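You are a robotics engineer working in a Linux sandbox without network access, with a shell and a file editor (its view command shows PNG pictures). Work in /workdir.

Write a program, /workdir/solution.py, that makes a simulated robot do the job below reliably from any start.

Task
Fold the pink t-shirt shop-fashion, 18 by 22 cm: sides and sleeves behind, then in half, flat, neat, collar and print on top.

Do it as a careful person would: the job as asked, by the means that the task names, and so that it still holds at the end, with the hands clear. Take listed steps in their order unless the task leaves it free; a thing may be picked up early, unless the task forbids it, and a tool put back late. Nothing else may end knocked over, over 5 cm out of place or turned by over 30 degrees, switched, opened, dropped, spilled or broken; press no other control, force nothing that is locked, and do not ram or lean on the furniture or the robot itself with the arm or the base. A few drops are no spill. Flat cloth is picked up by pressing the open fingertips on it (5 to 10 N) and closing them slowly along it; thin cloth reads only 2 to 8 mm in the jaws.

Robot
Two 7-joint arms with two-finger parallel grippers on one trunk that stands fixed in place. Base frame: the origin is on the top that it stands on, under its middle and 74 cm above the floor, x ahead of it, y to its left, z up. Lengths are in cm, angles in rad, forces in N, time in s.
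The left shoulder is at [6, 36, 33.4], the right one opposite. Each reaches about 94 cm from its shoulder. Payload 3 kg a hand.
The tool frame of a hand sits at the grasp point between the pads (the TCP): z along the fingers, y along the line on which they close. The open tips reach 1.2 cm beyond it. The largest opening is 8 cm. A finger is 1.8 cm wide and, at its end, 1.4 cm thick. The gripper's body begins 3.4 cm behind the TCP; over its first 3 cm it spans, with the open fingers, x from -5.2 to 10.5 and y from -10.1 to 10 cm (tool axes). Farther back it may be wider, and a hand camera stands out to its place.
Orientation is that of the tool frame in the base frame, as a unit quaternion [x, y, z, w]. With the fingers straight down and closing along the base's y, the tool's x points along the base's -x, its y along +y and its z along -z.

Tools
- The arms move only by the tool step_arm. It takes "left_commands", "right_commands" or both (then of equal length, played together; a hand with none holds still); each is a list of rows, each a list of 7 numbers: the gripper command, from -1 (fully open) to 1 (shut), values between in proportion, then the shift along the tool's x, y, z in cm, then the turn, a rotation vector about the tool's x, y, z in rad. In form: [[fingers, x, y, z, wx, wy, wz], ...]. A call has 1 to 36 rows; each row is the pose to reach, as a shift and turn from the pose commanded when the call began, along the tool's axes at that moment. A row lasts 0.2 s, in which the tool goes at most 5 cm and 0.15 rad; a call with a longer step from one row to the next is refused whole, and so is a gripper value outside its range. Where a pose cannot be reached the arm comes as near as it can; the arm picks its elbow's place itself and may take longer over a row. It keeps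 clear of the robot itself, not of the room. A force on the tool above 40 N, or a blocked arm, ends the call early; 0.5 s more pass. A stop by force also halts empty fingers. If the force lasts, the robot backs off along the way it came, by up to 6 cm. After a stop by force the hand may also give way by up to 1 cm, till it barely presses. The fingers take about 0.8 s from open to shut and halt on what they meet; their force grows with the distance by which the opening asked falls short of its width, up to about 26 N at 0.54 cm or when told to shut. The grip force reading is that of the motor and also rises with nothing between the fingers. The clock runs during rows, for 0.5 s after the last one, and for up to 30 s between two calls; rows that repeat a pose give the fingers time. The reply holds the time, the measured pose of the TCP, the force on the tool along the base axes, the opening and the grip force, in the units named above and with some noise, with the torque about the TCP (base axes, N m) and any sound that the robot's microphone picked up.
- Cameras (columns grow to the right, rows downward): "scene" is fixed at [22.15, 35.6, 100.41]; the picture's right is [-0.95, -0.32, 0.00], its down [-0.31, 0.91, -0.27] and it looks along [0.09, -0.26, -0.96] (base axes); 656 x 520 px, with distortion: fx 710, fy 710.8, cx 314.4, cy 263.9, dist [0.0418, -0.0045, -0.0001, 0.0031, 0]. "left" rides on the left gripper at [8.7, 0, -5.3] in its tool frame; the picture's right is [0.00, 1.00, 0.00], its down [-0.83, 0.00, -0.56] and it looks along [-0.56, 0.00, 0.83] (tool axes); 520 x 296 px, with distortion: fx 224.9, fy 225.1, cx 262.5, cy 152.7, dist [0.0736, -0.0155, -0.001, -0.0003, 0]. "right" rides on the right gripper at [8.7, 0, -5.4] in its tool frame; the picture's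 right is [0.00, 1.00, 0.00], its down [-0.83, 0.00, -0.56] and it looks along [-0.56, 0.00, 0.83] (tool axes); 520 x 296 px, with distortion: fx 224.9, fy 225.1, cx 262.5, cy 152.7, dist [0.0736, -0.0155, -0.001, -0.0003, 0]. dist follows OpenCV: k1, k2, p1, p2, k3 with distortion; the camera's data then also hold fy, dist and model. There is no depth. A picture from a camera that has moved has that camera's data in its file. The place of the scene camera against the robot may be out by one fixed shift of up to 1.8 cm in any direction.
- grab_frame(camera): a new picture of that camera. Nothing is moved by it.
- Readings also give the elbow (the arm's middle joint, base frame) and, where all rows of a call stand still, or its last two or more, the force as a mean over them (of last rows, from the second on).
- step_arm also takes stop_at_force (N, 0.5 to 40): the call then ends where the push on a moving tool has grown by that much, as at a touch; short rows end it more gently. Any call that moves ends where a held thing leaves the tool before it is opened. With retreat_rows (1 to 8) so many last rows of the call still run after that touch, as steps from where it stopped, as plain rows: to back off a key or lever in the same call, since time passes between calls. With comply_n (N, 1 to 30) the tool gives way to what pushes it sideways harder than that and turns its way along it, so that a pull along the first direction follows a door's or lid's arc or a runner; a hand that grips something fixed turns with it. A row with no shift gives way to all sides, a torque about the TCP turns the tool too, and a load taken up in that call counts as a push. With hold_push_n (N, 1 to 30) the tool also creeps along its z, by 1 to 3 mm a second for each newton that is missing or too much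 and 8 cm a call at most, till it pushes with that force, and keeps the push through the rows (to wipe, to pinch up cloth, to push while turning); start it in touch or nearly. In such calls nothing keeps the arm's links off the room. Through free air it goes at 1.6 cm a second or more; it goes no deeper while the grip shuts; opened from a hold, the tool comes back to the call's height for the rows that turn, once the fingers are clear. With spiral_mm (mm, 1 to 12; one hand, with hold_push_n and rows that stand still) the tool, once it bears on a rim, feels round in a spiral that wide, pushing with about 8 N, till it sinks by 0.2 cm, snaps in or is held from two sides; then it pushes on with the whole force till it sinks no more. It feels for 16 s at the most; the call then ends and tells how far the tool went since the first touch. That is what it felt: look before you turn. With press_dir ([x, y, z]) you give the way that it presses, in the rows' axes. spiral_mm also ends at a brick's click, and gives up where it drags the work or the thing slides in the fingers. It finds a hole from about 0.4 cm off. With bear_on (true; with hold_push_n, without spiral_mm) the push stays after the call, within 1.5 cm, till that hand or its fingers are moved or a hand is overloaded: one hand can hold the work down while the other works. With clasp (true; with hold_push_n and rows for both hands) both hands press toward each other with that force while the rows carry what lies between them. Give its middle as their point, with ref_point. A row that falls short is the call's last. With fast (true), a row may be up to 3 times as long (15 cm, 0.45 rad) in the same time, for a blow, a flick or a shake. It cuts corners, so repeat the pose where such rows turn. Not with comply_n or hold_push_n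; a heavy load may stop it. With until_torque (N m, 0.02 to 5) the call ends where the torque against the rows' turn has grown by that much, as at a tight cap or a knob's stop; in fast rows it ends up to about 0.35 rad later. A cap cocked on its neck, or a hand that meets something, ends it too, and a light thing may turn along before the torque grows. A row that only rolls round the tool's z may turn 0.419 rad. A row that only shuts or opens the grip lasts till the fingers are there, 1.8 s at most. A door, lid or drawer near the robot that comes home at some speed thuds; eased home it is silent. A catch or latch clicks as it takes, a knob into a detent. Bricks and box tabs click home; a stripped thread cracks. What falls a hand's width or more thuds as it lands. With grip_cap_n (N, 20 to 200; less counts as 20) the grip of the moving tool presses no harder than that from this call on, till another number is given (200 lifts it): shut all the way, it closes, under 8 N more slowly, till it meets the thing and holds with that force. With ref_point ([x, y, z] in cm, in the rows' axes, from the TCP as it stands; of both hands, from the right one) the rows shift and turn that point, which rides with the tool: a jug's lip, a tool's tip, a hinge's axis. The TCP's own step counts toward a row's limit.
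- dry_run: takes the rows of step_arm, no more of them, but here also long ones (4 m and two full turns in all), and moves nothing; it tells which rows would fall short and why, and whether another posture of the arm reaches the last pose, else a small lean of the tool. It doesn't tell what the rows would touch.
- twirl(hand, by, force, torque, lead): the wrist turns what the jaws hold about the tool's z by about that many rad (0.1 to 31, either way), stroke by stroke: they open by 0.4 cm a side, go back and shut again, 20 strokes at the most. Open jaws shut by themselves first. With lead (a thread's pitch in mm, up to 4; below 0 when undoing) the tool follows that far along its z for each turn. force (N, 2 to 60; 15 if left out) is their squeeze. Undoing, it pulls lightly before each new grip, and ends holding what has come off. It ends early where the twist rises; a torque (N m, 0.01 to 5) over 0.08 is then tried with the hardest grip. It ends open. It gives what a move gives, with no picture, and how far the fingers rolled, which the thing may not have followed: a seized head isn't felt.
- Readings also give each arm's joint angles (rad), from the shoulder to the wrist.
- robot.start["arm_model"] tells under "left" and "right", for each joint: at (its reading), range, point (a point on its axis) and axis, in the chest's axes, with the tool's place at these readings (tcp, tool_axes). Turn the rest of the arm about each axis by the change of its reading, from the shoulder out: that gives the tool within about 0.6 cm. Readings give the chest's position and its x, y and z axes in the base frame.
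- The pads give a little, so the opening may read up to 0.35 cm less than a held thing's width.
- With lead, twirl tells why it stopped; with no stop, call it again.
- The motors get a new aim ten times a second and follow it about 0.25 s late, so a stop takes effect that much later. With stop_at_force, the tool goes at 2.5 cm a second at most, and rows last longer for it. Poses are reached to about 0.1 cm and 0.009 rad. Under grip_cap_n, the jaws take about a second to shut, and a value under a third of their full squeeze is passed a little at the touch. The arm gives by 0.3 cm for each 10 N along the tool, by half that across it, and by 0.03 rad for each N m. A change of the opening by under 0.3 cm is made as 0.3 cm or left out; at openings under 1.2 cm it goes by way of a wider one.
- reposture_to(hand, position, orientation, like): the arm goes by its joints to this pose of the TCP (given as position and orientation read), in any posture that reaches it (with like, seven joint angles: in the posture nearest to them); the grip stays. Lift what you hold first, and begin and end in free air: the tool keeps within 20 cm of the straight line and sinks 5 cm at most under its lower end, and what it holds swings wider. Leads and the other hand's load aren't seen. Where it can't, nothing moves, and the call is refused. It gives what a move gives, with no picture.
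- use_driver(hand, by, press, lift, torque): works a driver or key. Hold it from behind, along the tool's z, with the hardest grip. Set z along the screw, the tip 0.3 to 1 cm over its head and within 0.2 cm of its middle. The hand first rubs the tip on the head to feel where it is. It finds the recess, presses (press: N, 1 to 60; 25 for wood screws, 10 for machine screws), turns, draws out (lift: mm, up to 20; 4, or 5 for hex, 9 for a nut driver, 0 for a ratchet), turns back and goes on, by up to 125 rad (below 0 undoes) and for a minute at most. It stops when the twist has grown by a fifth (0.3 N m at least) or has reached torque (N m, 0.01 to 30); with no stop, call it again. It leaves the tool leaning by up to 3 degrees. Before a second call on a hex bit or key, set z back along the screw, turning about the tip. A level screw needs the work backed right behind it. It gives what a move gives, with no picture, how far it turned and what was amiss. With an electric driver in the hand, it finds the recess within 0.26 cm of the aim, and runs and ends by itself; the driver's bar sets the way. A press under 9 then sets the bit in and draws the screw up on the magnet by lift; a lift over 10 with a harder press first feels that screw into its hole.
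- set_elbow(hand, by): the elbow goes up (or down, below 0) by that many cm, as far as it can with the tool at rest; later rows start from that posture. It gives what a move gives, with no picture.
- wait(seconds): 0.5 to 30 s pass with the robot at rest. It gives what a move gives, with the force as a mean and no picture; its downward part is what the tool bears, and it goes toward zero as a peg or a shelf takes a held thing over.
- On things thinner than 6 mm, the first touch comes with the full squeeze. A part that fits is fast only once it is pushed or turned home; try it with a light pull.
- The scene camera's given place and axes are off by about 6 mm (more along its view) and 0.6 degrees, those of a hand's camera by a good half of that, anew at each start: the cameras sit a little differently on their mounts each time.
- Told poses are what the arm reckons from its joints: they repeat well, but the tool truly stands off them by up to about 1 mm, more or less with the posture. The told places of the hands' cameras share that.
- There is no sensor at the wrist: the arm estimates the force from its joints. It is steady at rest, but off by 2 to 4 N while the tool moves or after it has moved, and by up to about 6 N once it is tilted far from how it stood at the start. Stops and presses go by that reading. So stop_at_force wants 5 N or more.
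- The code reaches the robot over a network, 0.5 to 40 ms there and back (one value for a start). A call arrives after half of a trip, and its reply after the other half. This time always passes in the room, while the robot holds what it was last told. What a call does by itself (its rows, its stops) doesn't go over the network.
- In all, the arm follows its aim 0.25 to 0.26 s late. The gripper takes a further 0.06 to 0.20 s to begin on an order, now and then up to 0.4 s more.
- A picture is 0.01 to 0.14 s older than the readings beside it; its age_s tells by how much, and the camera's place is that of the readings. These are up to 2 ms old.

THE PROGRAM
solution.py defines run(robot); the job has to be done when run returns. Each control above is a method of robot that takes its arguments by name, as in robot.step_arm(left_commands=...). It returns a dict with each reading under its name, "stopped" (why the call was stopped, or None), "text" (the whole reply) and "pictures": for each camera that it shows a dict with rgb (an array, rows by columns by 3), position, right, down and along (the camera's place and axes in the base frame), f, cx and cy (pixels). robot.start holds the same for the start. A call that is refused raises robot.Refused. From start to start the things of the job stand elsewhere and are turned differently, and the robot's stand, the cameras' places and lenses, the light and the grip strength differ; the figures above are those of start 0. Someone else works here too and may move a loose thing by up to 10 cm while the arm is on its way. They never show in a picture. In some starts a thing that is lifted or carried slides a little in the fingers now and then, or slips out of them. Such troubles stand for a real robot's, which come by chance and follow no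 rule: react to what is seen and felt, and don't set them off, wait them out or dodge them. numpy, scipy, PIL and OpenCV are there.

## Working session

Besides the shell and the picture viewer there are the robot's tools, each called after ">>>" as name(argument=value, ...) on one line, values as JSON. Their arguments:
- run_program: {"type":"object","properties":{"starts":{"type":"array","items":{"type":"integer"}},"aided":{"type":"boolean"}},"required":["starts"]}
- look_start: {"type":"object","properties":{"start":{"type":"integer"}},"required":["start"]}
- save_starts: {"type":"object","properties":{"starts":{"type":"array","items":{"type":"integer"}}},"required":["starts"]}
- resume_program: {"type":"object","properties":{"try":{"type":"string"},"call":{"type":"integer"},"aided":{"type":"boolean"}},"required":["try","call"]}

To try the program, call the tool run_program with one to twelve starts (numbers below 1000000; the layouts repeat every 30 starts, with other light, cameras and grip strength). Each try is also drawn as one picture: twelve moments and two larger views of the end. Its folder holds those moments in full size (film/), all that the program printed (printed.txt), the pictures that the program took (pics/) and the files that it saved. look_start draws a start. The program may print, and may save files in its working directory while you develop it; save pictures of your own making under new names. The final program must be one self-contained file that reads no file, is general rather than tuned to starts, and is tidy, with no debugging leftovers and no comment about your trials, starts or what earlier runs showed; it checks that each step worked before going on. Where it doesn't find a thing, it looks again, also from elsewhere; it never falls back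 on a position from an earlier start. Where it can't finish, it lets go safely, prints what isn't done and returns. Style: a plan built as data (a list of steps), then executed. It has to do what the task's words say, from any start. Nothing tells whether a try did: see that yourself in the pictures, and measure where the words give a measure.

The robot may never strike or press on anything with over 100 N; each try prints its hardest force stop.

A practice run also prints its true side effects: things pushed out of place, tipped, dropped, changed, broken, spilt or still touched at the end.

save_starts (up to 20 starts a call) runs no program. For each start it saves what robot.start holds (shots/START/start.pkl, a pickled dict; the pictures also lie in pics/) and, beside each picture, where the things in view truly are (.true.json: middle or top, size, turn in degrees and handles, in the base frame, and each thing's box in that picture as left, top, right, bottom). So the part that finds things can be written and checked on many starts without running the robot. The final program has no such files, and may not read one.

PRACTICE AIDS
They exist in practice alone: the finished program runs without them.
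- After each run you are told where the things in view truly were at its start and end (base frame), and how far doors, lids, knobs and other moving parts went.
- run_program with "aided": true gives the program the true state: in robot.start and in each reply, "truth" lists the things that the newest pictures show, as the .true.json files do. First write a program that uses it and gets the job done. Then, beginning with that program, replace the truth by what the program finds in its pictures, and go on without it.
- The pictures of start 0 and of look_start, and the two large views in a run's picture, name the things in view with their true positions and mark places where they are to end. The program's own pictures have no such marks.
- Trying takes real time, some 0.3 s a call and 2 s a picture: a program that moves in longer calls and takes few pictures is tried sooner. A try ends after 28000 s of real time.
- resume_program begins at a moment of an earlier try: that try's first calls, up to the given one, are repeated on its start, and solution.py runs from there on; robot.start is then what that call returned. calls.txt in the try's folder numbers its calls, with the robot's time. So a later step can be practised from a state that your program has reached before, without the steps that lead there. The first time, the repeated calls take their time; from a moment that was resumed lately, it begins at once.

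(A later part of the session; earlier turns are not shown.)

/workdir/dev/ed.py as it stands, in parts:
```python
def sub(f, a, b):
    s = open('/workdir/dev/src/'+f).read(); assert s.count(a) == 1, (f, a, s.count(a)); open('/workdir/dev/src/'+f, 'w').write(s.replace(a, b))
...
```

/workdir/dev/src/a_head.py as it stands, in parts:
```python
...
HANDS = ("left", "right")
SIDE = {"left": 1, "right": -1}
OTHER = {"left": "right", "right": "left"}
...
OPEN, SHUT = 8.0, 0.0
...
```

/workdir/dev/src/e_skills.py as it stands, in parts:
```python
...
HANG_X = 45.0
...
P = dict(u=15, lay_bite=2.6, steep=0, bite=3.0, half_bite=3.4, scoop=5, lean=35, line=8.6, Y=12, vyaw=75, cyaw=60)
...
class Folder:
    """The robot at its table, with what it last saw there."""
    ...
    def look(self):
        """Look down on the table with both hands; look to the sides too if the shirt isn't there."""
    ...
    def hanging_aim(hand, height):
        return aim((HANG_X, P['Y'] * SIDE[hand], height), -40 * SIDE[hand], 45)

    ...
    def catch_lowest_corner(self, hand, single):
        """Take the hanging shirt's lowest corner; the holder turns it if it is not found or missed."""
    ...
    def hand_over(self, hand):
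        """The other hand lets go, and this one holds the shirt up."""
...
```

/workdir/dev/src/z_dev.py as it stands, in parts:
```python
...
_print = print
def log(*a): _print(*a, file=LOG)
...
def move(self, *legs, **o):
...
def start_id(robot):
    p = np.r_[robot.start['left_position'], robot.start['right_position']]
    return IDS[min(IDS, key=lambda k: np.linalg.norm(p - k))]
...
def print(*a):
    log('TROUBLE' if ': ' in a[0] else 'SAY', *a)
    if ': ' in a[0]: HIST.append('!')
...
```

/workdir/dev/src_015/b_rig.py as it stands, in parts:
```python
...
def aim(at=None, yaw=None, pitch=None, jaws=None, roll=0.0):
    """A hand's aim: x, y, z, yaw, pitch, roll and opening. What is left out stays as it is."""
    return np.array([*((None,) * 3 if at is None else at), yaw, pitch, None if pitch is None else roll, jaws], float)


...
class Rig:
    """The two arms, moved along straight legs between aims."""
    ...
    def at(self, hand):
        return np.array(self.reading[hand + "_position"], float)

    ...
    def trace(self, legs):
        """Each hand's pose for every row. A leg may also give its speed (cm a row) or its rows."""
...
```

```bash
cd /workdir; cat dev/src/c_shape.py dev/src/d_vision.py; cat dev/mk.sh dev/ed.py
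```

```text
# ---------------------------------------------------------------- the shirt's outline

# The flat shirt: u runs across it from the middle, v down from the top of the collar.
MARKS = {"nape": (0.0, 1.6), "collar": (2.8, 1.3), "neck": (5.4, 0.0), "seam": (14.8, 4.7), "arm": (18.5, 6.8),
         "tip": (24.7, 10.3), "cuff": (19.5, 18.9), "pit": (16.1, 17.6), "corner": (16.1, 44.0),
         "fold_top": (FOLDED_WIDTH / 2, 1.8), "fold_foot": (FOLDED_WIDTH / 2, 44.0)}
LENGTH = MARKS["corner"][1]


def mark(name, side=1):
    return np.array(MARKS[name]) * (side, 1)


def marks(names, side):
    return [mark(name, side) for name in names.split()]


def evenly(line, step=1.0):
    """Points at even steps along a line, and the normals to its right."""
    line = np.array(line, float)
    run = np.r_[0, np.cumsum(np.linalg.norm(np.diff(line, axis=0), axis=1))]
    points = np.stack([np.interp(np.arange(0, run[-1], step), run, line[:, k]) for k in (0, 1)], 1)
    along = np.gradient(points, axis=0)
    return points, along[:, ::-1] * (1, -1) / np.linalg.norm(along, axis=1, keepdims=True).clip(1e-9)


def stretch_of(names, other_names, side=1):
    """A stretch of the outline, counter-clockwise: down one side to the hem's middle or up to the nape, and on."""
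    line = marks(names, side) + marks(other_names, -side)
    first, second = line[0] - (0, 22), line[1] - (0, 22)
    return line if first[0] * second[1] > first[1] * second[0] else line[::-1]


WHOLE = stretch_of("nape collar neck seam tip cuff pit corner", "corner pit cuff tip seam neck collar nape")
ONE_SIDE_IN = stretch_of("nape collar neck fold_top fold_foot", "corner pit cuff tip seam neck collar nape")
STRIP = stretch_of("nape collar neck fold_top fold_foot", "fold_foot fold_top neck collar nape")
YOKES = [stretch_of("cuff tip seam neck collar nape", "collar neck seam arm", side) for side in (1, -1)]


def rigid(a, b, weights):
    """The turn and shift that bring points a nearest to points b."""
    mean_a, mean_b = weights @ a / weights.sum(), weights @ b / weights.sum()
    cov = (weights[:, None] * (a - mean_a)).T @ (b - mean_b)
    cos, sin = direction(heading((np.trace(cov), cov[0, 1] - cov[1, 0])))
    turn = np.array([[cos, -sin], [sin, cos]])
    return turn, mean_b - turn @ mean_a


class Fit:
    """A stretch of the shirt's outline, laid on the rim that is seen where it fits best."""

    def __init__(self, stretch, rim, normals, collar_far):
        self.own, self.own_normals = evenly(stretch)
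        self.rim, self.normals = rim, normals
        self.tree = cKDTree(np.c_[rim, 1.5 * normals])
        starts = []
        for first in range(0, len(rim), 2):
            seen = rim[(first + 2 * np.arange(len(self.own))) % len(rim)]
            turn, shift = rigid(self.own, seen, np.ones(len(seen)))
            misfit = np.linalg.norm(self.own @ turn.T + shift - seen, axis=1).mean()
            starts.append((misfit + 100 * (collar_far and turn[0, 1] > -0.5), first, turn, shift))
        tries = [self.settle(turn, shift) for _, _, turn, shift in sorted(starts)[:24]]
        self.error, self.turn, self.shift = min(tries, key=lambda t: t[0])

    def settle(self, turn, shift):
        for _ in range(12):
            gaps, nearest = self.tree.query(np.c_[self.own @ turn.T + shift, 1.5 * self.own_normals @ turn.T])
            turn, shift = rigid(self.own, self.rim[nearest], 1 / np.maximum(gaps, 0.8))
        return np.sqrt(np.mean(gaps ** 2)), turn, shift

    def place(self, point):
        """Where a point of the flat shirt would lie on the table."""
        return np.asarray(point, float) @ self.turn.T + self.shift

    def way(self, vector):
        return self.turn @ unit(vector)

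    def edge(self, point, outward):
        """The point of the rim that matches a point on the shirt's edge."""
        return self.rim[self.tree.query(np.r_[self.place(point), 1.5 * self.way(outward)])[1]]

    def corner(self, point, outward, within=5.0):
        """The point of the rim that juts out most near a corner of the shirt."""
        gaps = np.linalg.norm(self.rim - self.place(point), axis=1)
        return self.rim[np.argmax(self.rim @ self.way(outward) - 0.2 * gaps - 2 * np.maximum(gaps - within, 0))]


# ---------------------------------------------------------------- seeing

PER_CM = 4
ORIGIN = np.array([8.0, -66.0])
GRID = np.stack(np.meshgrid(np.arange(72 * PER_CM), np.arange(136 * PER_CM), indexing="ij"), -1) / PER_CM + ORIGIN


def lens(picture):
    matrix = [[picture["f"], 0, picture["cx"]], [0, picture.get("fy", picture["f"]), picture["cy"]], [0, 0, 1]]
    return np.array(matrix, float), np.array(picture.get("dist", np.zeros(5)), float)


def camera_axes(picture):
    return np.array([picture["right"], picture["down"], picture["along"]], float)


def pixels_of(picture, points):
    """Where points show in a picture; those far out of its view come out below zero."""
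    local = (points - picture["position"]) @ camera_axes(picture).T
    x, y = np.moveaxis(local[..., :2] / np.maximum(local[..., 2:], 1e-3), -1, 0)
    matrix, (k1, k2, p1, p2, k3) = lens(picture)
    r = np.minimum(x * x + y * y, 3)
    gain = 1 + k1 * r + k2 * r ** 2 + k3 * r ** 3
    bent = np.stack([x * gain + 2 * p1 * x * y + p2 * (r + 2 * x * x),
                     y * gain + 2 * p2 * x * y + p1 * (r + 2 * y * y)], -1)
    return np.where(r[..., None] < 3, bent * np.diag(matrix)[:2] + matrix[:2, 2], -9)


def rays_of(picture, pixels):
    flat = cv2.undistortPoints(np.asarray(pixels, float).reshape(-1, 1, 2), *lens(picture))[:, 0]
    rays = np.c_[flat, np.ones(len(flat))] @ camera_axes(picture)
    return rays / np.linalg.norm(rays, axis=1, keepdims=True)


def tint(rgb):
    """Redness and yellowness, which shade and brightness leave much as they are."""
    logs = np.log(cv2.GaussianBlur(rgb.astype(np.float32), (0, 0), 1.0) + 4)
    return logs[..., :2] - logs[..., 1:]


def from_above(picture, height):
    """A hand camera's picture laid on the table's grid, and the cells that it shows clear of the fingers."""
    pixels = pixels_of(picture, np.dstack([GRID, np.full(GRID.shape[:2], height)])).astype(np.float32)
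    column, row = pixels[..., 0], pixels[..., 1]
    rows, columns = picture["rgb"].shape[:2]
    between_fingers = (np.abs(column - picture["cx"]) < 58) & (row < rows - 3) & picture.get("open", True)
    shown = (column > 2) & (column < columns - 3) & (row > 5) & ((row < picture["cy"] + 48) | between_fingers)
    return cv2.remap(picture["rgb"], column, row, cv2.INTER_CUBIC), shown


def largest_patch(mask):
    """The largest patch of a mask, tidied and with its holes filled."""
    mask = cv2.morphologyEx(mask.astype(np.uint8), cv2.MORPH_OPEN, np.ones((3, 3), np.uint8))
    mask = cv2.morphologyEx(mask, cv2.MORPH_CLOSE, np.ones((3, 3), np.uint8))
    contours = cv2.findContours(mask, cv2.RETR_EXTERNAL, cv2.CHAIN_APPROX_NONE)[0]
    patch = np.zeros_like(mask)
    if contours:
        cv2.drawContours(patch, [max(contours, key=cv2.contourArea)], -1, 1, -1)
    return patch > 0


def is_pink(tints):
    """Pink, by tints that are measured against the table's."""
    red, yellow = tints[..., 0], tints[..., 1]
    return (red > 0.06) & (yellow < -0.07) & (red - yellow > 0.19)


def table_tint(picture):
    rgb, shown = from_above(picture, 0.0)
    tints = tint(rgb)[shown & (np.abs(GRID - (36, 0)) < (20, 44)).all(-1) & (rgb.min(-1) > 30)]
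    return np.median(tints[tints[:, 1] > np.median(tints[:, 1]) - 0.02], axis=0)


def wall_in(picture, table):
    """The x of the wall, which stands just behind where the table's colour ends."""
    rgb, shown = from_above(picture, 0.0)
    tints = tint(rgb) - table
    ahead = shown & (np.abs(GRID[..., 1] - picture["position"][1]) < 10)
    grey = (tints[..., 1] < -0.1) & (tints[..., 0] < 0.03) & ahead
    ended = grey.sum(1) >= 0.5 * ahead.sum(1)
    xs = GRID[:, 0, 0]
    return xs[np.argmax((ended & (xs > 50)) | (xs == xs[-1]))] + 1.25


class View:
    """The shirt on the table, seen from above."""

    def __init__(self, pictures, tables, height=0.5):
        total, weights = 0, 1e-6
        for hand, picture in pictures.items():
            rgb, shown = from_above(picture, height)
            weight = shown * np.exp(-np.sum((GRID - picture["position"][:2]) ** 2, -1) / 30 ** 2)
            total, weights = total + weight[..., None] * (tint(rgb) - tables[hand]), weights + weight
        self.tints, self.shown = total / weights[..., None], weights > 1e-5
        self.mask = largest_patch(is_pink(self.tints))
        self.area = self.mask.sum() / PER_CM ** 2
        self.depth = cv2.distanceTransform(self.mask.astype(np.uint8), cv2.DIST_L2, 5) / PER_CM

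    @property
    def middle(self):
        return GRID[self.mask].mean(0)

    def outermost(self, way):
        """The middle of the cloth's last centimetre along one way, moved out to its rim."""
        cells = GRID[self.mask]
        ahead = cells @ way
        tip = cells[ahead > ahead.max() - 1].mean(0)
        return cells[np.argmin(np.linalg.norm(cells - tip - 0.5 * way, axis=1))]

    def box(self):
        """Width and length of the smallest rectangle round the cloth."""
        return np.sort(cv2.minAreaRect(GRID[self.mask].astype(np.float32))[1]) + 1 / PER_CM

    def print_area(self):
        """How much shows of the print's dark red and teal."""
        inside = self.depth > 1.0
        red, yellow = (self.tints[inside] - np.median(self.tints[inside], axis=0)).T
        return np.sum((np.abs(red) > 0.15) & (yellow < 0.1)) / PER_CM ** 2

    def reach(self, start, way, half_width):
        """How far the cloth reaches from a place, over a band of lines along one way."""
        cells = GRID[self.mask] - start
        ahead, aside = cells @ way, cells @ direction(heading(way) + 90)
        lines = [ahead[np.abs(aside - u) < 0.3] for u in np.arange(-half_width, half_width + 0.1, 0.5)]
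        ends = [line.max() for line in lines if len(line)]
        if not ends:
            raise Trouble("the shirt does not lie where it was seen")
        return np.percentile(ends, 70)

    def shift_to(self, later, point):
        """How far the cloth round a point lies off in a later view, or None if it is not there."""
        row, column = np.round((point - ORIGIN) * PER_CM).astype(int)
        half, reach = 6 * PER_CM, 3 * PER_CM

        def window(mask, size):
            return cv2.getRectSubPix(mask.astype(np.float32), (2 * size + 1,) * 2, (float(column), float(row)))

        shown = window(later.shown, half)
        misfit = cv2.matchTemplate(window(self.mask, half + reach), window(later.mask, half), cv2.TM_SQDIFF,
                                   mask=shown) / max(shown.sum(), 1)
        shifts = (reach - np.moveaxis(np.indices(misfit.shape), 0, -1)) / PER_CM
        best = np.unravel_index(np.argmin(misfit + 0.01 * np.linalg.norm(shifts, axis=-1)), misfit.shape)
        return shifts[best] if misfit[best] < 0.15 and np.abs(shifts[best]).max() < 2.8 else None

    def fit(self, *stretches, collar_far=True):
        contour = max(cv2.findContours(self.mask.astype(np.uint8), cv2.RETR_EXTERNAL, cv2.CHAIN_APPROX_NONE)[0], key=len)
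        ring = contour[::-1, 0, ::-1] / PER_CM + ORIGIN
        ring = sum(np.roll(ring, k, 0) for k in range(-2, 3)) / 5
        if cv2.contourArea(ring.astype(np.float32), oriented=True) < 0:
            ring = ring[::-1]
        rim, normals = evenly(ring, 0.5)
        return min((Fit(stretch, rim, normals, collar_far) for stretch in stretches), key=lambda fit: fit.error)


def low_tips(picture, table):
    """Rays to the tips that hang down from the shirt in a picture from the side, the lowest first."""
    tints = tint(picture["rgb"]) - table
    pink = is_pink(tints) | (tints[..., 0] > 0.15) & (tints[..., 1] < 0.02)
    pink = cv2.morphologyEx(pink.astype(np.uint8), cv2.MORPH_OPEN, np.ones((3, 3), np.uint8))
    tips, span = [], 14
    for ring in cv2.findContours(pink, cv2.RETR_EXTERNAL, cv2.CHAIN_APPROX_NONE)[0]:
        if cv2.contourArea(ring) > 250:
            rays = rays_of(picture, ring)
            around = np.stack([np.roll(rays, k, 0) for k in range(-span, span + 1)], 1)
            for near in around[around[..., 2].argmin(1) == span]:
                tips.append(unit(near[near[:, 2] < near[span, 2] + 0.012].mean(0)))
    return sorted(tips, key=lambda ray: ray[2])


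def crossing(origins, rays):
    """The point nearest to two rays, and the gap between them."""
    runs = np.linalg.lstsq(np.stack([rays[0], -rays[1]], 1), origins[1] - origins[0], rcond=None)[0]
    a, b = (origin + run * ray for origin, run, ray in zip(origins, runs, rays))
    return (a + b) / 2, np.linalg.norm(a - b)
cd /workdir/dev/src; cat [a-f]_*.py z_dev.py zz_exp.py > /workdir/solution.py
def sub(f, a, b):
    s = open('/workdir/dev/src/'+f).read(); assert s.count(a) == 1, (f, a, s.count(a)); open('/workdir/dev/src/'+f, 'w').write(s.replace(a, b))
def cut(f, a, b, new):
    s = open('/workdir/dev/src/'+f).read(); i = s.index(a); j = s.index(b, i) if b else len(s); open('/workdir/dev/src/'+f, 'w').write(s[:i] + new + s[j:])
```

```bash
cd /workdir; for s in 1 3 9; do echo == $s; grep -A1 REACH runs/016_start$s/log.txt | cut -c1-420 | head -12; done
```

```text
== 1
[mv] t=20.4 real=24  REACH | l [44.9, 15.1, 66.9, -39.8, 44.9, -0.1] F[-1.0, -0.8, -2.3] o7.99 g0.1 q[0.2, -0.7, 0.1, 2.1, 0.4, 1.0, -0.4] E[-7.8, 38.0, 62.9] | r [37.4, 1.6, 30.4, 76.9, 71.5, -0.2] F[0.5, -2.5, -2.0] o7.0 g0.2 q[2.3, -1.2, -1.4, 2.8, 0.4, -0.6, -1.5] E[30.5, -53.2, 46.4]
    right hand out of reach, approached as far as the arm can: row 4 (row 4: joint 6 at its end (1 is at the shoulder); short by 1.7 cm and 0.087 rad)
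[mv] t=21.7 real=26  REACH | l [45.0, 15.1, 66.9, -39.8, 44.9, -0.1] F[-1.2, -0.8, -2.2] o7.99 g0.0 q[0.2, -0.7, 0.1, 2.1, 0.4, 1.0, -0.4] E[-7.8, 37.9, 62.9] | r [37.6, 4.0, 30.3, 77.4, 71.4, -0.0] F[-0.5, -2.2, -1.9] o6.49 g0.0 q[2.3, -1.0, -1.5, 2.8, 0.1, -0.6, -1.1] E[30.5, -49.6, 50.2]
    right hand out of reach, approached as far as the arm can: row 1 (row 1: joint 6 at its end (1 is at the shoulder); short by 0.4 cm and 0.0 rad)
== 3
[mv] t=17.6 real=16  REACH | l [45.2, 15.1, 67.0, -39.9, 44.9, -0.1] F[-0.2, -1.5, 0.5] o7.99 g0.1 q[0.2, -0.7, 0.2, 2.1, 0.4, 1.0, -0.5] E[-7.9, 36.9, 63.0] | r [35.4, 0.5, 30.9, 72.1, 64.8, 0.1] F[-1.9, 1.7, 0.0] o7.42 g0.1 q[2.1, -0.8, -1.3, 2.9, 0.2, -0.6, -1.0] E[24.7, -50.2, 56.1]
    right hand out of reach, approached as far as the arm can: row 2 (row 2: joint 6 at its end (1 is at the shoulder); short by 0.9 cm and 0.052 rad)
[mv] t=18.8 real=18  REACH | l [45.2, 15.1, 67.0, -39.9, 44.9, -0.2] F[0.1, -0.8, 1.0] o7.99 g0.0 q[0.2, -0.7, 0.2, 2.1, 0.4, 1.0, -0.5] E[-7.8, 36.9, 63.0] | r [35.8, 2.3, 30.6, 72.2, 64.4, 0.2] F[-0.7, 0.5, 0.5] o6.52 g0.1 q[2.2, -0.7, -1.4, 2.9, 0.1, -0.6, -0.8] E[24.4, -47.2, 57.9]
    right hand out of reach, approached as far as the arm can: row 1 (row 1: joint 6 at its end (1 is at the shoulder); short by 0.7 cm and 0.0 rad)
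--
[mv] t=56.8 real=52  REACH | l [44.9, 15.0, 75.0, -40.1, 45.3, -0.1] F[-0.6, -2.0, -0.4] o0.0 g31.9 q[0.1, -0.6, 0.2, 1.8, 0.4, 1.2, -0.4] E[-5.3, 35.4, 64.0] | r [38.0, -0.8, 32.9, 70.5, 69.9, 0.2] F[-1.1, 1.3, -2.0] o7.06 g0.1 q[2.1, -0.9, -1.3, 2.9, 0.1, -0.6, -1.0] E[24.6, -52.6, 54.5]
    right hand out of reach, approached as far as the arm can: row 3 (row 3: joint 6 at its end (1 is at the shoulder); short by 1.0 cm and 0.07 rad)
== 9
[mv] t=18.4 real=17  REACH | l [45.1, 15.1, 67.0, -40.0, 44.9, -0.0] F[-0.7, 0.9, -1.0] o7.99 g0.1 q[0.2, -0.7, 0.2, 2.1, 0.4, 1.0, -0.5] E[-7.9, 37.3, 62.9] | r [34.8, -0.1, 30.9, 69.4, 62.3, 0.1] F[-1.5, -0.7, 1.1] o7.51 g0.1 q[2.1, -0.7, -1.2, 2.9, 0.3, -0.6, -0.9] E[22.1, -49.1, 58.6]
    right hand out of reach, approached as far as the arm can: row 2 (row 2: joint 6 at its end (1 is at the shoulder); short by 1.2 cm and 0.07 rad)
[mv] t=19.4 real=18  REACH | l [45.1, 15.1, 67.0, -40.0, 44.9, -0.0] F[-2.0, 0.9, 0.9] o7.99 g0.0 q[0.2, -0.7, 0.2, 2.1, 0.4, 1.0, -0.5] E[-7.9, 37.3, 62.9] | r [35.4, 2.4, 30.6, 69.2, 62.0, 0.2] F[-1.9, 0.0, 1.3] o6.51 g0.0 q[2.2, -0.6, -1.3, 2.9, 0.1, -0.6, -0.7] E[21.8, -44.9, 60.6]
    right hand out of reach, approached as far as the arm can: row 2 (row 2: joint 6 at its end (1 is at the shoulder); short by 2.8 cm and 0.017 rad)
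--
[mv] t=35.8 real=35  REACH | l [42.0, -9.1, 27.8, -56.8, 76.5, 0.3] F[-1.5, 0.6, 0.2] o6.91 g0.1 q[-0.7, -0.7, 1.6, 2.5, 2.9, 0.8, -2.3] E[-5.4, 16.8, 57.3] | r [45.0, -15.0, 74.9, 39.9, 45.1, 0.0] F[-1.9, -0.6, -0.1] o0.0 g27.4 q[0.7, -0.6, -0.1, 1.9, 0.1, 1.1, -0.2] E[-2.0, -43.5, 64.2]
    left hand out of reach, approached as far as the arm can: row 5 (row 5: joint 5 at its end (1 is at the shoulder); short by 1.9 cm and 0.07 rad)
--
[mv] t=60.6 real=57  REACH | l [45.0, 15.0, 75.0, -40.0, 45.0, 0.2] F[-3.8, 2.3, 2.5] o0.0 g30.5 q[-0.5, -0.7, 0.4, 1.8, 0.8, 1.4, -0.7] E[-5.6, 25.8, 62.2] | r [36.4, -1.1, 32.4, 67.3, 64.7, -0.1] F[-0.9, 0.4, 1.1] o7.24 g0.0 q[2.0, -0.7, -1.2, 2.9, 0.2, -0.6, -0.9] E[21.1, -50.2, 58.6]
    right hand out of reach, approached as far as the arm can: row 3 (row 3: joint 6 at its end (1 is at the shoulder); short by 1.4 cm and 0.122 rad)
--
[mv] t=79.0 real=73  REACH | l [34.6, -1.5, 27.5, -58.0, 75.7, -0.2] F[-2.5, 1.9, -2.4] o6.67 g0.1 q[-0.1, -0.6, 1.1, 2.8, 2.9, 0.8, -2.4] E[-8.5, 26.8, 61.2] | r [45.0, -15.0, 75.0, 39.9, 45.0, -0.3] F[-1.0, -0.4, 0.1] o0.0 g29.3 q[0.6, -0.6, -0.1, 1.9, 0.1, 1.1, -0.2] E[-2.4, -42.7, 64.2]
```

```bash
cd /workdir; diff dev/src_015/e_skills.py dev/src/e_skills.py; cat dev/kin.py | head -80
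```

```text
6c6
< HANG_X = 40.0
---
> HANG_X = 45.0
8c8
< P = dict(u=15, lay_bite=2.6, steep=0, bite=3.0, half_bite=3.0, scoop=5, lean=35, line=8.7)
---
> P = dict(u=15, lay_bite=2.6, steep=0, bite=3.0, half_bite=3.4, scoop=5, lean=35, line=8.6, Y=12, vyaw=75, cyaw=60)
50a51
>         self.ways_in = cycle((-60, 60, 0, -110))
139c140
<                      {h: aim((38, 34 * SIDE[h], 40), 0, 0) for h in idle})
---
>                      {h: aim((48, 32 * SIDE[h], 36), 0, 0) for h in idle})
148c149
<         """The hand and the place to lift the shirt by; if they show, the shoulder that brings it face down."""
---
>         """A hand, and a place on the rim with its outward way; a shoulder that brings the shirt face down, if one shows."""
151,153c152,154
<             places = sorted((yoke.place((13 * side, 9)) for side in (1, -1)), key=heading,
<                             reverse=self.turns_face_down(yoke))
<             return max(zip(HANDS, places), key=lambda hold: SIDE[hold[0]] * hold[1][1])
---
>             hand, edge = max(zip(HANDS, self.shoulders(yoke, 13)[::1 if self.turns_face_down(yoke) else -1]),
>                              key=lambda hold: SIDE[hold[0]] * hold[1][1])
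>             return hand, edge, yoke.way((0, -1))
155c156,157
<         return hand, np.array([44, 10 * SIDE[hand]])
---
>         outward = direction(heading(self.view.middle - BASE[hand]) + next(self.ways_in) * SIDE[hand])
>         return hand, self.view.outermost(outward), outward
158,159c160,161
<         """Pinch the shirt and hold it up; returns the hand that has it."""
<         rig, middle, (hand, place) = self.rig, self.view.middle, self.first_hold()
---
>         """Pinch the shirt at its rim, where front and back come up together; returns the hand that has it."""
>         rig, (hand, edge, outward) = self.rig, self.first_hold()
161,170c163,166
<         rig.move({other: aim((40, 32 * SIDE[other], 34), 90 * SIDE[hand], 40),
<                   hand: camera_aim((np.clip(middle[0], 30, 48), middle[1], 42), 0, 0)})
<         self.view = self.close_view(hand)
<         if self.view.area < 120:
<             raise Trouble("the shirt does not lie where it was seen")
<         inner = GRID[self.view.depth > min(5.0, 0.7 * self.view.depth.max())]
<         point = inner[np.argmin(np.linalg.norm(inner - place, axis=1))]
<         bearing = heading(point - BASE[hand])
<         self.pinch({hand: Grip(point, direction(bearing + 90), bearing)}, height=3.3)
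<         rig.move({hand: aim((None, None, 14))}, {hand: aim((HANG_X, 14 * SIDE[hand], 38), -30 * SIDE[hand], 10)},
---
>         rig.move({other: aim((48, 32 * SIDE[other], 36), 20 * SIDE[hand], 10)})
>         self.pinch({hand: Grip.at_edge(edge, outward, 3.2, heading(edge - BASE[hand]), P['scoop'])}, height=2.8)
>         rig.move({hand: backed_off(hand, rig.pose(hand), 12)},
>                  {hand: aim((HANG_X, P['Y'] * SIDE[hand], 38), -30 * SIDE[hand], 10)},
177c173
<         return aim((HANG_X, 0, height), -60 * SIDE[hand], 45)
---
>         return aim((HANG_X, P['Y'] * SIDE[hand], height), -40 * SIDE[hand], 45)
181c177
<         rig, plumb, side = self.rig, self.rig.at(OTHER[hand]), SIDE[hand]
---
>         rig, plumb, yaw = self.rig, self.rig.at(OTHER[hand]), -P['vyaw'] * SIDE[hand]
183,184c179,181
<         for dx, z, rest in ((6, 34, 8), (-6, 26, 0)):
<             pose = {hand: camera_aim((plumb[0] + dx, plumb[1] + 29 * side, z), -90 * side, 90)}
---
>         for aside, z, rest in ((7, 35, 8), (-5, 27, 0)):
>             place = plumb[:2] - 29 * direction(yaw) + aside * SIDE[hand] * direction(yaw + 90)
>             pose = {hand: camera_aim((*place, z), yaw, 90)}
191c188
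<                    if gap < 1.3 and np.linalg.norm((p - plumb)[:2]) < 15 and 12 < p[2] < plumb[2] - 18]
---
>                    if gap < 1.3 and np.linalg.norm((p - plumb)[:2]) < 12 and 12 < p[2] < plumb[2] - 18]
197c194,196
<         for turn, thickest in ((45, 0.3), (-90, 0.3), (65, 0.45), (-45, 0.45), (0, 1.0)):
---
>         yaw = -P['cyaw'] * side
>         ahead = np.r_[direction(yaw), 0]
>         for turn, thickest in ((40, 0.33), (-80, 0.33), (60, 0.45), (-40, 0.45), (0, 1.0)):
204,205c203,204
<                 grip = corner + (0, -0.4 * side, 1.8)
<                 away = aim(grip + (0, 9 * side, 0), -90 * side, 88, 6.5)
---
>                 grip = corner + 0.4 * ahead + (0, 0, 1.8)
>                 away = aim(grip - 9 * ahead, yaw, 85, 6.5)
216,217c215,216
<         rig.move({hand: aim((HANG_X, 13 * side, 54), -80 * side, 55),
<                   other: aim((HANG_X, -13 * side, 60), 80 * side, 20)})
---
>         rig.move({hand: aim((HANG_X, 13 * side, 54), -50 * side, 50),
>                   other: aim((HANG_X, -13 * side, 60), 50 * side, 20)})
220,221c219,220
<                  {other: aim((42, -27 * side, 60), 90 * side, 35), hand: aim((HANG_X, 8 * side, 68), -60 * side, 45)},
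<                  {other: aim((46, -24 * side, 40), 90 * side, 55), hand: self.hanging_aim(hand, 75), "ease": True})
---
>                  {other: aim((48, -24 * side, 58), 50 * side, 20), hand: self.hanging_aim(hand, 66)},
>                  {other: aim((48, -18 * side, 42), 60 * side, 40), hand: self.hanging_aim(hand, 75), "ease": True})
235c234
<         far = min(self.wall - 7, 60)
---
>         far = min(self.wall - 9, 60)
251c250,256
<             return fit if fit.error < 1.15 else None
---
>             return fit if fit.error < 0.9 else None
> 
>     @staticmethod
>     def shoulders(yoke, across):
>         """The points on the shoulders' edges at a distance from the middle, first the one on the robot's left."""
>         return sorted((yoke.edge((across * side, (across - mark("neck")[0]) / 2), (side, -2)) for side in (1, -1)),
>                       key=heading, reverse=True)
261c266
<         edges = sorted((yoke.edge((P['u'] * side, (P['u'] - 5.4) / 2), (side, -2)) for side in (1, -1)), key=heading, reverse=True)
---
>         edges = self.shoulders(yoke, P['u'])
267c272
<         hanging, last = LENGTH - stub, min(np.clip(self.wall - 7.2, 59.5, 65) - stub, self.wall - 11.5)
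---
>         hanging, last = LENGTH - stub, min(self.wall - 7.3, 65) - stub
279c284
<         self.release(wipe=(min(3, self.wall - 11.2 - last), 0))
---
>         self.release(wipe=(3, 0))
import numpy as np,pickle
from scipy.spatial.transform import Rotation as Rot
from scipy.optimize import least_squares
exec(open('/workdir/dev/lib0.py').read())
M=pickle.load(open('/workdir/shots/0/start.pkl','rb'))['arm_model']
def rod(a,t):
    K=np.array([[0,-a[2],a[1]],[a[2],0,-a[0]],[-a[1],a[0],0]]); return np.eye(3)+np.sin(t)*K+(1-np.cos(t))*K@K
def fk(h,q):
    m=M[h]; R=np.eye(3); t=np.array([0,0,33.4]); pts=[]; ax=[]
    for i in range(7):
        p=np.array(m['point'][i]); a=np.array(m['axis'][i]); a/=np.linalg.norm(a)
        pts.append(R@p+t); ax.append(R@a)
        Ri=rod(a,q[i]-m['at'][i]); t=t+R@(p-Ri@p); R=R@Ri
    return R@np.array(m['tcp'])+t,R@np.array(m['tool_axes']).T,np.array(pts),np.array(ax)
def ik(h,p,R,q0=None,w3=0.3):
    lo,hi=np.array(M[h]['range']).T
    s=-1 if h=='left' else 1
    sh=np.array([6,-36*s]); az=np.arctan2(p[1]-sh[1],p[0]-6)
    q=np.array([s*az,0,0,2.2,0,1.0,0]) if q0 is None else np.array(q0)
    def f(q):
        P,Q,_,_=fk(h,q)
        return np.r_[P-p,30*Rot.from_matrix(Q@R.T).as_rotvec(),w3*q[2]*.3]
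    r=least_squares(f,np.clip(q,lo+.03,hi-.03),bounds=(lo+.02,hi-.02),max_nfev=60)
    return r.x,np.linalg.norm(r.fun[:6])
def show(h,p,R,q0=None):
    q,e=ik(h,np.array(p,float),R,q0); _,_,pts,_=fk(h,q)
    print(h,np.round(p,1),'err %.2f'%e,q.round(2),'elb',pts[3].round(0),'wr',pts[5].round(0)); return q
```

```bash
cd /workdir/dev; python - <<'E'
from ed import *
sub('e_skills.py', """                away = aim(grip - 9 * ahead, yaw, 85, 6.5)
                rig.move({hand: away}, {hand: aim(grip), "speed": 3}, {hand: aim(jaws=SHUT)}, {hand: aim()})""",
"""                away = aim(grip - 9 * ahead, yaw, P['p0'], 6.5)
                rig.move({hand: away}, {hand: aim(grip, yaw, P['p1']), "speed": 3}, {hand: aim(jaws=SHUT)}, {hand: aim()})""")
sub('e_skills.py', "Y=12, vyaw=75, cyaw=60)", "Y=27, vyaw=60, cyaw=60, p0=70, p1=82)")
E
cat > src/zz_exp.py <<'E'


def run(robot):
    n = start_id(robot); P.update(Y=(21, 28)[n % 2]); P.update(zip(('vyaw', 'cyaw', 'p0', 'p1'), ((58, 58, 68, 80), (58, 58, 80, 85), (70, 70, 70, 82), (75, 90, 85, 85), (90, 90, 85, 85), (70, 80, 75, 85))[n // 2 % 6])); log('PARAMS', n, P)
    F = Folder(robot); rig = F.rig; F.look(); worst = {}
    m0 = Rig.move
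    def mv(self, *legs, **o):
        import sys; name = sys._getframe(1).f_code.co_name
        for i, leg in enumerate(legs):
            ends = {h: p[-1] for h, p in self.trace([leg]).items()}
            m0(self, leg, **o)
            e = max(abs(self.reading[h + '_elbow'][1]) for h in HANDS); worst[name[:3]] = max(worst.get(name[:3], 0), round(e))
            d = max(np.linalg.norm(self.at(h) - ends[h][:3]) for h in ends)
            if d > .5: k = f'R{name[:3]}{i}'; worst[k] = max(worst.get(k, 0), round(float(d), 1))
    Rig.move = mv; Rig.holds = lambda s, h, least=0: least < .2; Rig.picture = lambda s, h: F.pictures[h]
    offs = iter([(-5, 0, 28), (5, 5, 25), (0, -5, 33), (-4, -4, 22), (4, -4, 24), (-4, -4, 22)]); lc = _lc
    def low(s, hand):
        lc(s, hand); o = next(offs); return np.r_[s.rig.at(OTHER[hand])[:2] + np.array(o[:2]) * (1, -SIDE[hand]), o[2]]
    Folder.lowest_corner = low
    try:
        rig.move({'right': aim((48, -32, 36), 20, 10)}); rig.move({'left': aim((HANG_X, P['Y'], 38), -30, 10)}, {'left': F.hanging_aim('left', 67)}); hand = 'right'
        for k in range(5):
            F.catch_lowest_corner(hand, False)
            if k == 1:
                for t in (40, -80, 40): rig.move({OTHER[hand]: aim(yaw=rig.yaw[OTHER[hand]] + t)})
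            if k < 4: F.hand_over(hand); hand = OTHER[hand]
        def both(x, z, yaw, pitch): return {h: aim((x, SIDE[h] * 25, z), -SIDE[h] * yaw, pitch) for h in HANDS}
        far = min(F.wall - 9, 60)
        rig.move(both(far - 13, 44, 50, 30), both(far - 13, 39, 20, 20), both(far, 39, 15, 20), both(far - 4, 31, 15, 15))
    except Trouble as e: worst['T'] = str(e)[:50]
    _print(P['Y'], P['vyaw'], P['cyaw'], P['p0'], P['p1'], worst)
E
sh mk.sh; python -c "
import pickle;M=pickle.load(open('/workdir/shots/0/start.pkl','rb'))['arm_model'];print(M['left']['range'])"
```

```text
[[-2.86234, 2.86234], [-1.72788, 1.72788], [-2.86234, 2.86234], [0.10472, 3.03687], [-2.86234, 2.86234], [-0.57596, 3.12414], [-3.64774, 2.07694]]
```

>>> run_program(starts=[0,1,2,3,4,5,6,7,8,9,10,11], aided=true)

```text
start 0: the program ran to its end; ended at 105 s after 71 calls; force stops 0; side effects: none; picture: runs/017_start0/film.png
truly, at the start (base frame, cm): pink t-shirt middle [28.0, 33.8, 2.2], its own corners (two of the hem, then the upper outer ends) [[31.8, 29.7, 0.3], [27.3, 34.0, 0.2], [32.9, 38.8, 0.1], [18.4, 26.1, 0.2]], the middle of its top edge [23.3, 37.1, 0.2], 22% lying open; gear clock leaflet middle [50.3, 76.5, 9.3], turned -90.0 degrees
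truly, at the end (base frame, cm): pink t-shirt middle [28.0, 33.8, 2.2], its own corners (two of the hem, then the upper outer ends) [[31.8, 29.7, 0.3], [27.3, 34.0, 0.2], [32.9, 38.8, 0.1], [18.4, 26.1, 0.2]], the middle of its top edge [23.3, 37.1, 0.2], 22% lying open
21 58 58 68 80 {'run': 57, 'low': 48, 'cat': 48, 'Rcat0': 13.2, 'Rcat1': 19.1, 'han': 52}

start 1: the program ran to its end; ended at 115 s after 70 calls; force stops 0; side effects: none; picture: runs/017_start1/film.png
truly, at the start (base frame, cm): pink t-shirt middle [29.2, 36.5, 2.2], its own corners (two of the hem, then the upper outer ends) [[33.5, 32.9, 0.3], [28.5, 36.6, 0.2], [33.5, 42.1, 0.1], [20.7, 27.7, 0.2]], the middle of its top edge [24.1, 39.2, 0.2], 22% lying open
truly, at the end (base frame, cm): pink t-shirt middle [29.2, 36.5, 2.2], its own corners (two of the hem, then the upper outer ends) [[33.5, 32.9, 0.3], [28.5, 36.6, 0.2], [33.5, 42.1, 0.1], [20.7, 27.7, 0.2]], the middle of its top edge [24.1, 39.2, 0.2], 22% lying open
28 58 58 68 80 {'run': 43, 'low': 40, 'cat': 40, 'Rcat0': 4.3, 'Rcat1': 12.7, 'han': 42}

start 2: the program ran to its end; ended at 108 s after 71 calls; force stops 0; side effects: none; picture: runs/017_start2/film.png
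truly, at the start (base frame, cm): pink t-shirt middle [32.2, 25.9, 2.2], its own corners (two of the hem, then the upper outer ends) [[33.6, 20.5, 0.3], [31.7, 26.4, 0.2], [38.9, 27.9, 0.1], [20.1, 23.7, 0.2]], the middle of its top edge [29.7, 31.1, 0.2], 22% lying open
truly, at the end (base frame, cm): pink t-shirt middle [32.2, 25.9, 2.2], its own corners (two of the hem, then the upper outer ends) [[33.6, 20.5, 0.3], [31.7, 26.4, 0.2], [38.9, 27.9, 0.1], [20.1, 23.7, 0.2]], the middle of its top edge [29.7, 31.1, 0.2], 22% lying open
21 58 58 80 85 {'run': 54, 'low': 51, 'cat': 51, 'Rcat0': 14.2, 'Rcat1': 21.0, 'han': 55}

start 3: the program ran to its end; ended at 101 s after 70 calls; force stops 0; side effects: none; picture: runs/017_start3/film.png
truly, at the start (base frame, cm): pink t-shirt middle [35.5, 28.7, 2.2], its own corners (two of the hem, then the upper outer ends) [[38.5, 24.0, 0.3], [34.9, 29.0, 0.2], [41.2, 32.8, 0.1], [24.7, 22.8, 0.2]], the middle of its top edge [31.4, 32.8, 0.2], 22% lying open; gear clock leaflet middle [60.4, 71.5, 9.3], turned -90.0 degrees
truly, at the end (base frame, cm): pink t-shirt middle [35.5, 28.7, 2.2], its own corners (two of the hem, then the upper outer ends) [[38.5, 24.0, 0.3], [34.9, 29.0, 0.2], [41.2, 32.8, 0.1], [24.7, 22.8, 0.2]], the middle of its top edge [31.4, 32.8, 0.2], 22% lying open
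28 58 58 80 85 {'run': 46, 'low': 60, 'cat': 52, 'Rcat0': 6.5, 'Rcat1': 15.1, 'han': 46, 'Rhan0': 33.1, 'Rhan1': 47.8, 'Rhan2': 42.0}

start 4: the program ran to its end; ended at 108 s after 71 calls; force stops 0; side effects: none; picture: runs/017_start4/film.png
truly, at the start (base frame, cm): pink t-shirt middle [33.5, 23.7, 2.2], its own corners (two of the hem, then the upper outer ends) [[37.1, 19.4, 0.3], [32.9, 24.0, 0.2], [38.7, 28.5, 0.1], [23.5, 16.6, 0.2]], the middle of its top edge [29.0, 27.3, 0.2], 22% lying open; gear clock leaflet middle [60.3, 71.5, 9.3], turned -90.0 degrees
truly, at the end (base frame, cm): pink t-shirt middle [33.5, 23.7, 2.2], its own corners (two of the hem, then the upper outer ends) [[37.1, 19.4, 0.3], [32.9, 24.0, 0.2], [38.7, 28.5, 0.1], [23.5, 16.6, 0.2]], the middle of its top edge [29.0, 27.3, 0.2], 22% lying open
21 70 70 70 82 {'run': 49, 'low': 48, 'cat': 47, 'Rcat0': 7.5, 'Rcat1': 14.7, 'han': 50}

start 5: the program ran to its end; ended at 108 s after 71 calls; force stops 0; side effects: none; picture: runs/017_start5/film.png
truly, at the start (base frame, cm): pink t-shirt middle [25.8, 23.6, 2.2], its own corners (two of the hem, then the upper outer ends) [[28.3, 18.6, 0.3], [25.2, 24.0, 0.2], [31.9, 27.1, 0.1], [14.5, 18.8, 0.2]], the middle of its top edge [22.2, 28.1, 0.2], 22% lying open; gear clock leaflet middle [55.4, 71.5, 9.3], turned -90.0 degrees
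truly, at the end (base frame, cm): pink t-shirt middle [25.8, 23.6, 2.2], its own corners (two of the hem, then the upper outer ends) [[28.3, 18.6, 0.3], [25.2, 24.0, 0.2], [31.9, 27.1, 0.1], [14.5, 18.8, 0.2]], the middle of its top edge [22.2, 28.1, 0.2], 22% lying open
28 70 70 70 82 {'run': 49, 'low': 47, 'cat': 47, 'Rcat0': 7.1, 'Rcat1': 14.4, 'han': 49}

start 6: the program ran to its end; ended at 112 s after 71 calls; force stops 0; side effects: none; picture: runs/017_start6/film.png
truly, at the start (base frame, cm): pink t-shirt middle [36.6, 26.9, 2.2], its own corners (two of the hem, then the upper outer ends) [[37.1, 21.4, 0.3], [36.2, 27.5, 0.2], [43.6, 27.9, 0.1], [24.3, 26.7, 0.2]], the middle of its top edge [34.9, 32.4, 0.2], 22% lying open; gear clock leaflet middle [60.3, 71.5, 9.3], turned -90.0 degrees
truly, at the end (base frame, cm): pink t-shirt middle [36.6, 26.9, 2.2], its own corners (two of the hem, then the upper outer ends) [[37.1, 21.4, 0.3], [36.2, 27.5, 0.2], [43.6, 27.9, 0.1], [24.3, 26.7, 0.2]], the middle of its top edge [34.9, 32.4, 0.2], 22% lying open
21 75 90 85 85 {'run': 45, 'low': 48, 'cat': 47, 'han': 47}

start 7: the program ran to its end; ended at 119 s after 71 calls; force stops 0; side effects: none; picture: runs/017_start7/film.png
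truly, at the start (base frame, cm): pink t-shirt middle [33.1, 37.7, 2.2], its own corners (two of the hem, then the upper outer ends) [[36.2, 33.0, 0.3], [32.4, 38.0, 0.2], [38.6, 41.9, 0.1], [22.4, 31.4, 0.1]], the middle of its top edge [28.9, 41.6, 0.2], 22% lying open; gear clock leaflet middle [60.3, 76.5, 9.3], turned -90.0 degrees
truly, at the end (base frame, cm): pink t-shirt middle [33.1, 37.7, 2.2], its own corners (two of the hem, then the upper outer ends) [[36.2, 33.0, 0.3], [32.4, 38.0, 0.2], [38.6, 41.9, 0.1], [22.4, 31.4, 0.1]], the middle of its top edge [28.9, 41.6, 0.2], 22% lying open
28 75 90 85 85 {'run': 46, 'low': 44, 'cat': 44, 'Rcat1': 6.1, 'han': 46}

start 8: the program ran to its end; ended at 96 s after 72 calls; force stops 0; side effects: none; picture: runs/017_start8/film.png
truly, at the start (base frame, cm): pink t-shirt middle [29.0, 20.4, 2.2], its own corners (two of the hem, then the upper outer ends) [[30.4, 15.0, 0.3], [28.6, 20.9, 0.2], [35.8, 22.4, 0.1], [16.9, 18.3, 0.2]], the middle of its top edge [26.5, 25.6, 0.2], 22% lying open; gear clock leaflet middle [55.4, 71.5, 9.3], turned -90.0 degrees
truly, at the end (base frame, cm): pink t-shirt middle [29.0, 20.4, 2.2], its own corners (two of the hem, then the upper outer ends) [[30.4, 15.0, 0.3], [28.6, 20.9, 0.2], [35.8, 22.4, 0.1], [16.9, 18.3, 0.2]], the middle of its top edge [26.5, 25.6, 0.2], 22% lying open
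21 90 90 85 85 {'run': 56, 'low': 58, 'cat': 63, 'han': 51, 'Rhan0': 33.0, 'Rhan1': 43.1, 'Rhan2': 44.8, 'Rlow0': 14.1, 'Rlow1': 12.9, 'Rcat0': 6.7, 'Rcat1': 6.9, 'Rrun0': 9.1, 'Rrun1': 5.6, 'Rrun2': 13.4, 'Rrun3': 10.1}

start 9: the program ran to its end; ended at 115 s after 70 calls; force stops 0; side effects: none; picture: runs/017_start9/film.png
truly, at the start (base frame, cm): pink t-shirt middle [37.9, 26.1, 2.2], its own corners (two of the hem, then the upper outer ends) [[39.8, 20.8, 0.3], [37.4, 26.5, 0.2], [44.4, 28.8, 0.1], [26.1, 22.8, 0.1]], the middle of its top edge [34.9, 31.0, 0.2], 22% lying open; gear clock leaflet middle [60.4, 76.5, 9.3], turned -90.0 degrees
truly, at the end (base frame, cm): pink t-shirt middle [37.9, 26.1, 2.2], its own corners (two of the hem, then the upper outer ends) [[39.8, 20.8, 0.3], [37.4, 26.5, 0.2], [44.4, 28.8, 0.1], [26.1, 22.8, 0.1]], the middle of its top edge [34.9, 31.0, 0.2], 22% lying open
28 90 90 85 85 {'run': 43, 'low': 40, 'cat': 40, 'han': 42}

start 10: the program ran to its end; ended at 110 s after 71 calls; force stops 0; side effects: none; picture: runs/017_start10/film.png
truly, at the start (base frame, cm): pink t-shirt middle [28.5, 25.3, 2.2], its own corners (two of the hem, then the upper outer ends) [[32.3, 21.3, 0.3], [27.8, 25.5, 0.2], [33.3, 30.4, 0.1], [19.0, 17.4, 0.1]], the middle of its top edge [23.7, 28.5, 0.2], 22% lying open; gear clock leaflet middle [55.3, 71.5, 9.3], turned -90.0 degrees
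truly, at the end (base frame, cm): pink t-shirt middle [28.5, 25.3, 2.2], its own corners (two of the hem, then the upper outer ends) [[32.3, 21.3, 0.3], [27.8, 25.5, 0.2], [33.3, 30.4, 0.1], [19.0, 17.4, 0.1]], the middle of its top edge [23.7, 28.5, 0.2], 22% lying open
21 70 80 75 85 {'run': 50, 'low': 48, 'cat': 49, 'Rcat0': 5.5, 'Rcat1': 13.9, 'han': 51}

start 11: the program ran to its end; ended at 115 s after 71 calls; force stops 0; side effects: none; picture: runs/017_start11/film.png
truly, at the start (base frame, cm): pink t-shirt middle [35.2, 29.7, 2.2], its own corners (two of the hem, then the upper outer ends) [[38.1, 25.0, 0.3], [34.6, 30.1, 0.2], [40.9, 33.8, 0.1], [24.3, 23.9, 0.2]], the middle of its top edge [31.1, 33.8, 0.2], 22% lying open; gear clock leaflet middle [60.3, 71.5, 9.3], turned -90.0 degrees
truly, at the end (base frame, cm): pink t-shirt middle [35.2, 29.7, 2.2], its own corners (two of the hem, then the upper outer ends) [[38.1, 25.0, 0.3], [34.6, 30.1, 0.2], [40.9, 33.8, 0.1], [24.3, 23.9, 0.2]], the middle of its top edge [31.1, 33.8, 0.2], 22% lying open
28 70 80 75 85 {'run': 52, 'low': 49, 'cat': 49, 'Rcat0': 6.0, 'Rcat1': 13.7, 'han': 51}
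```

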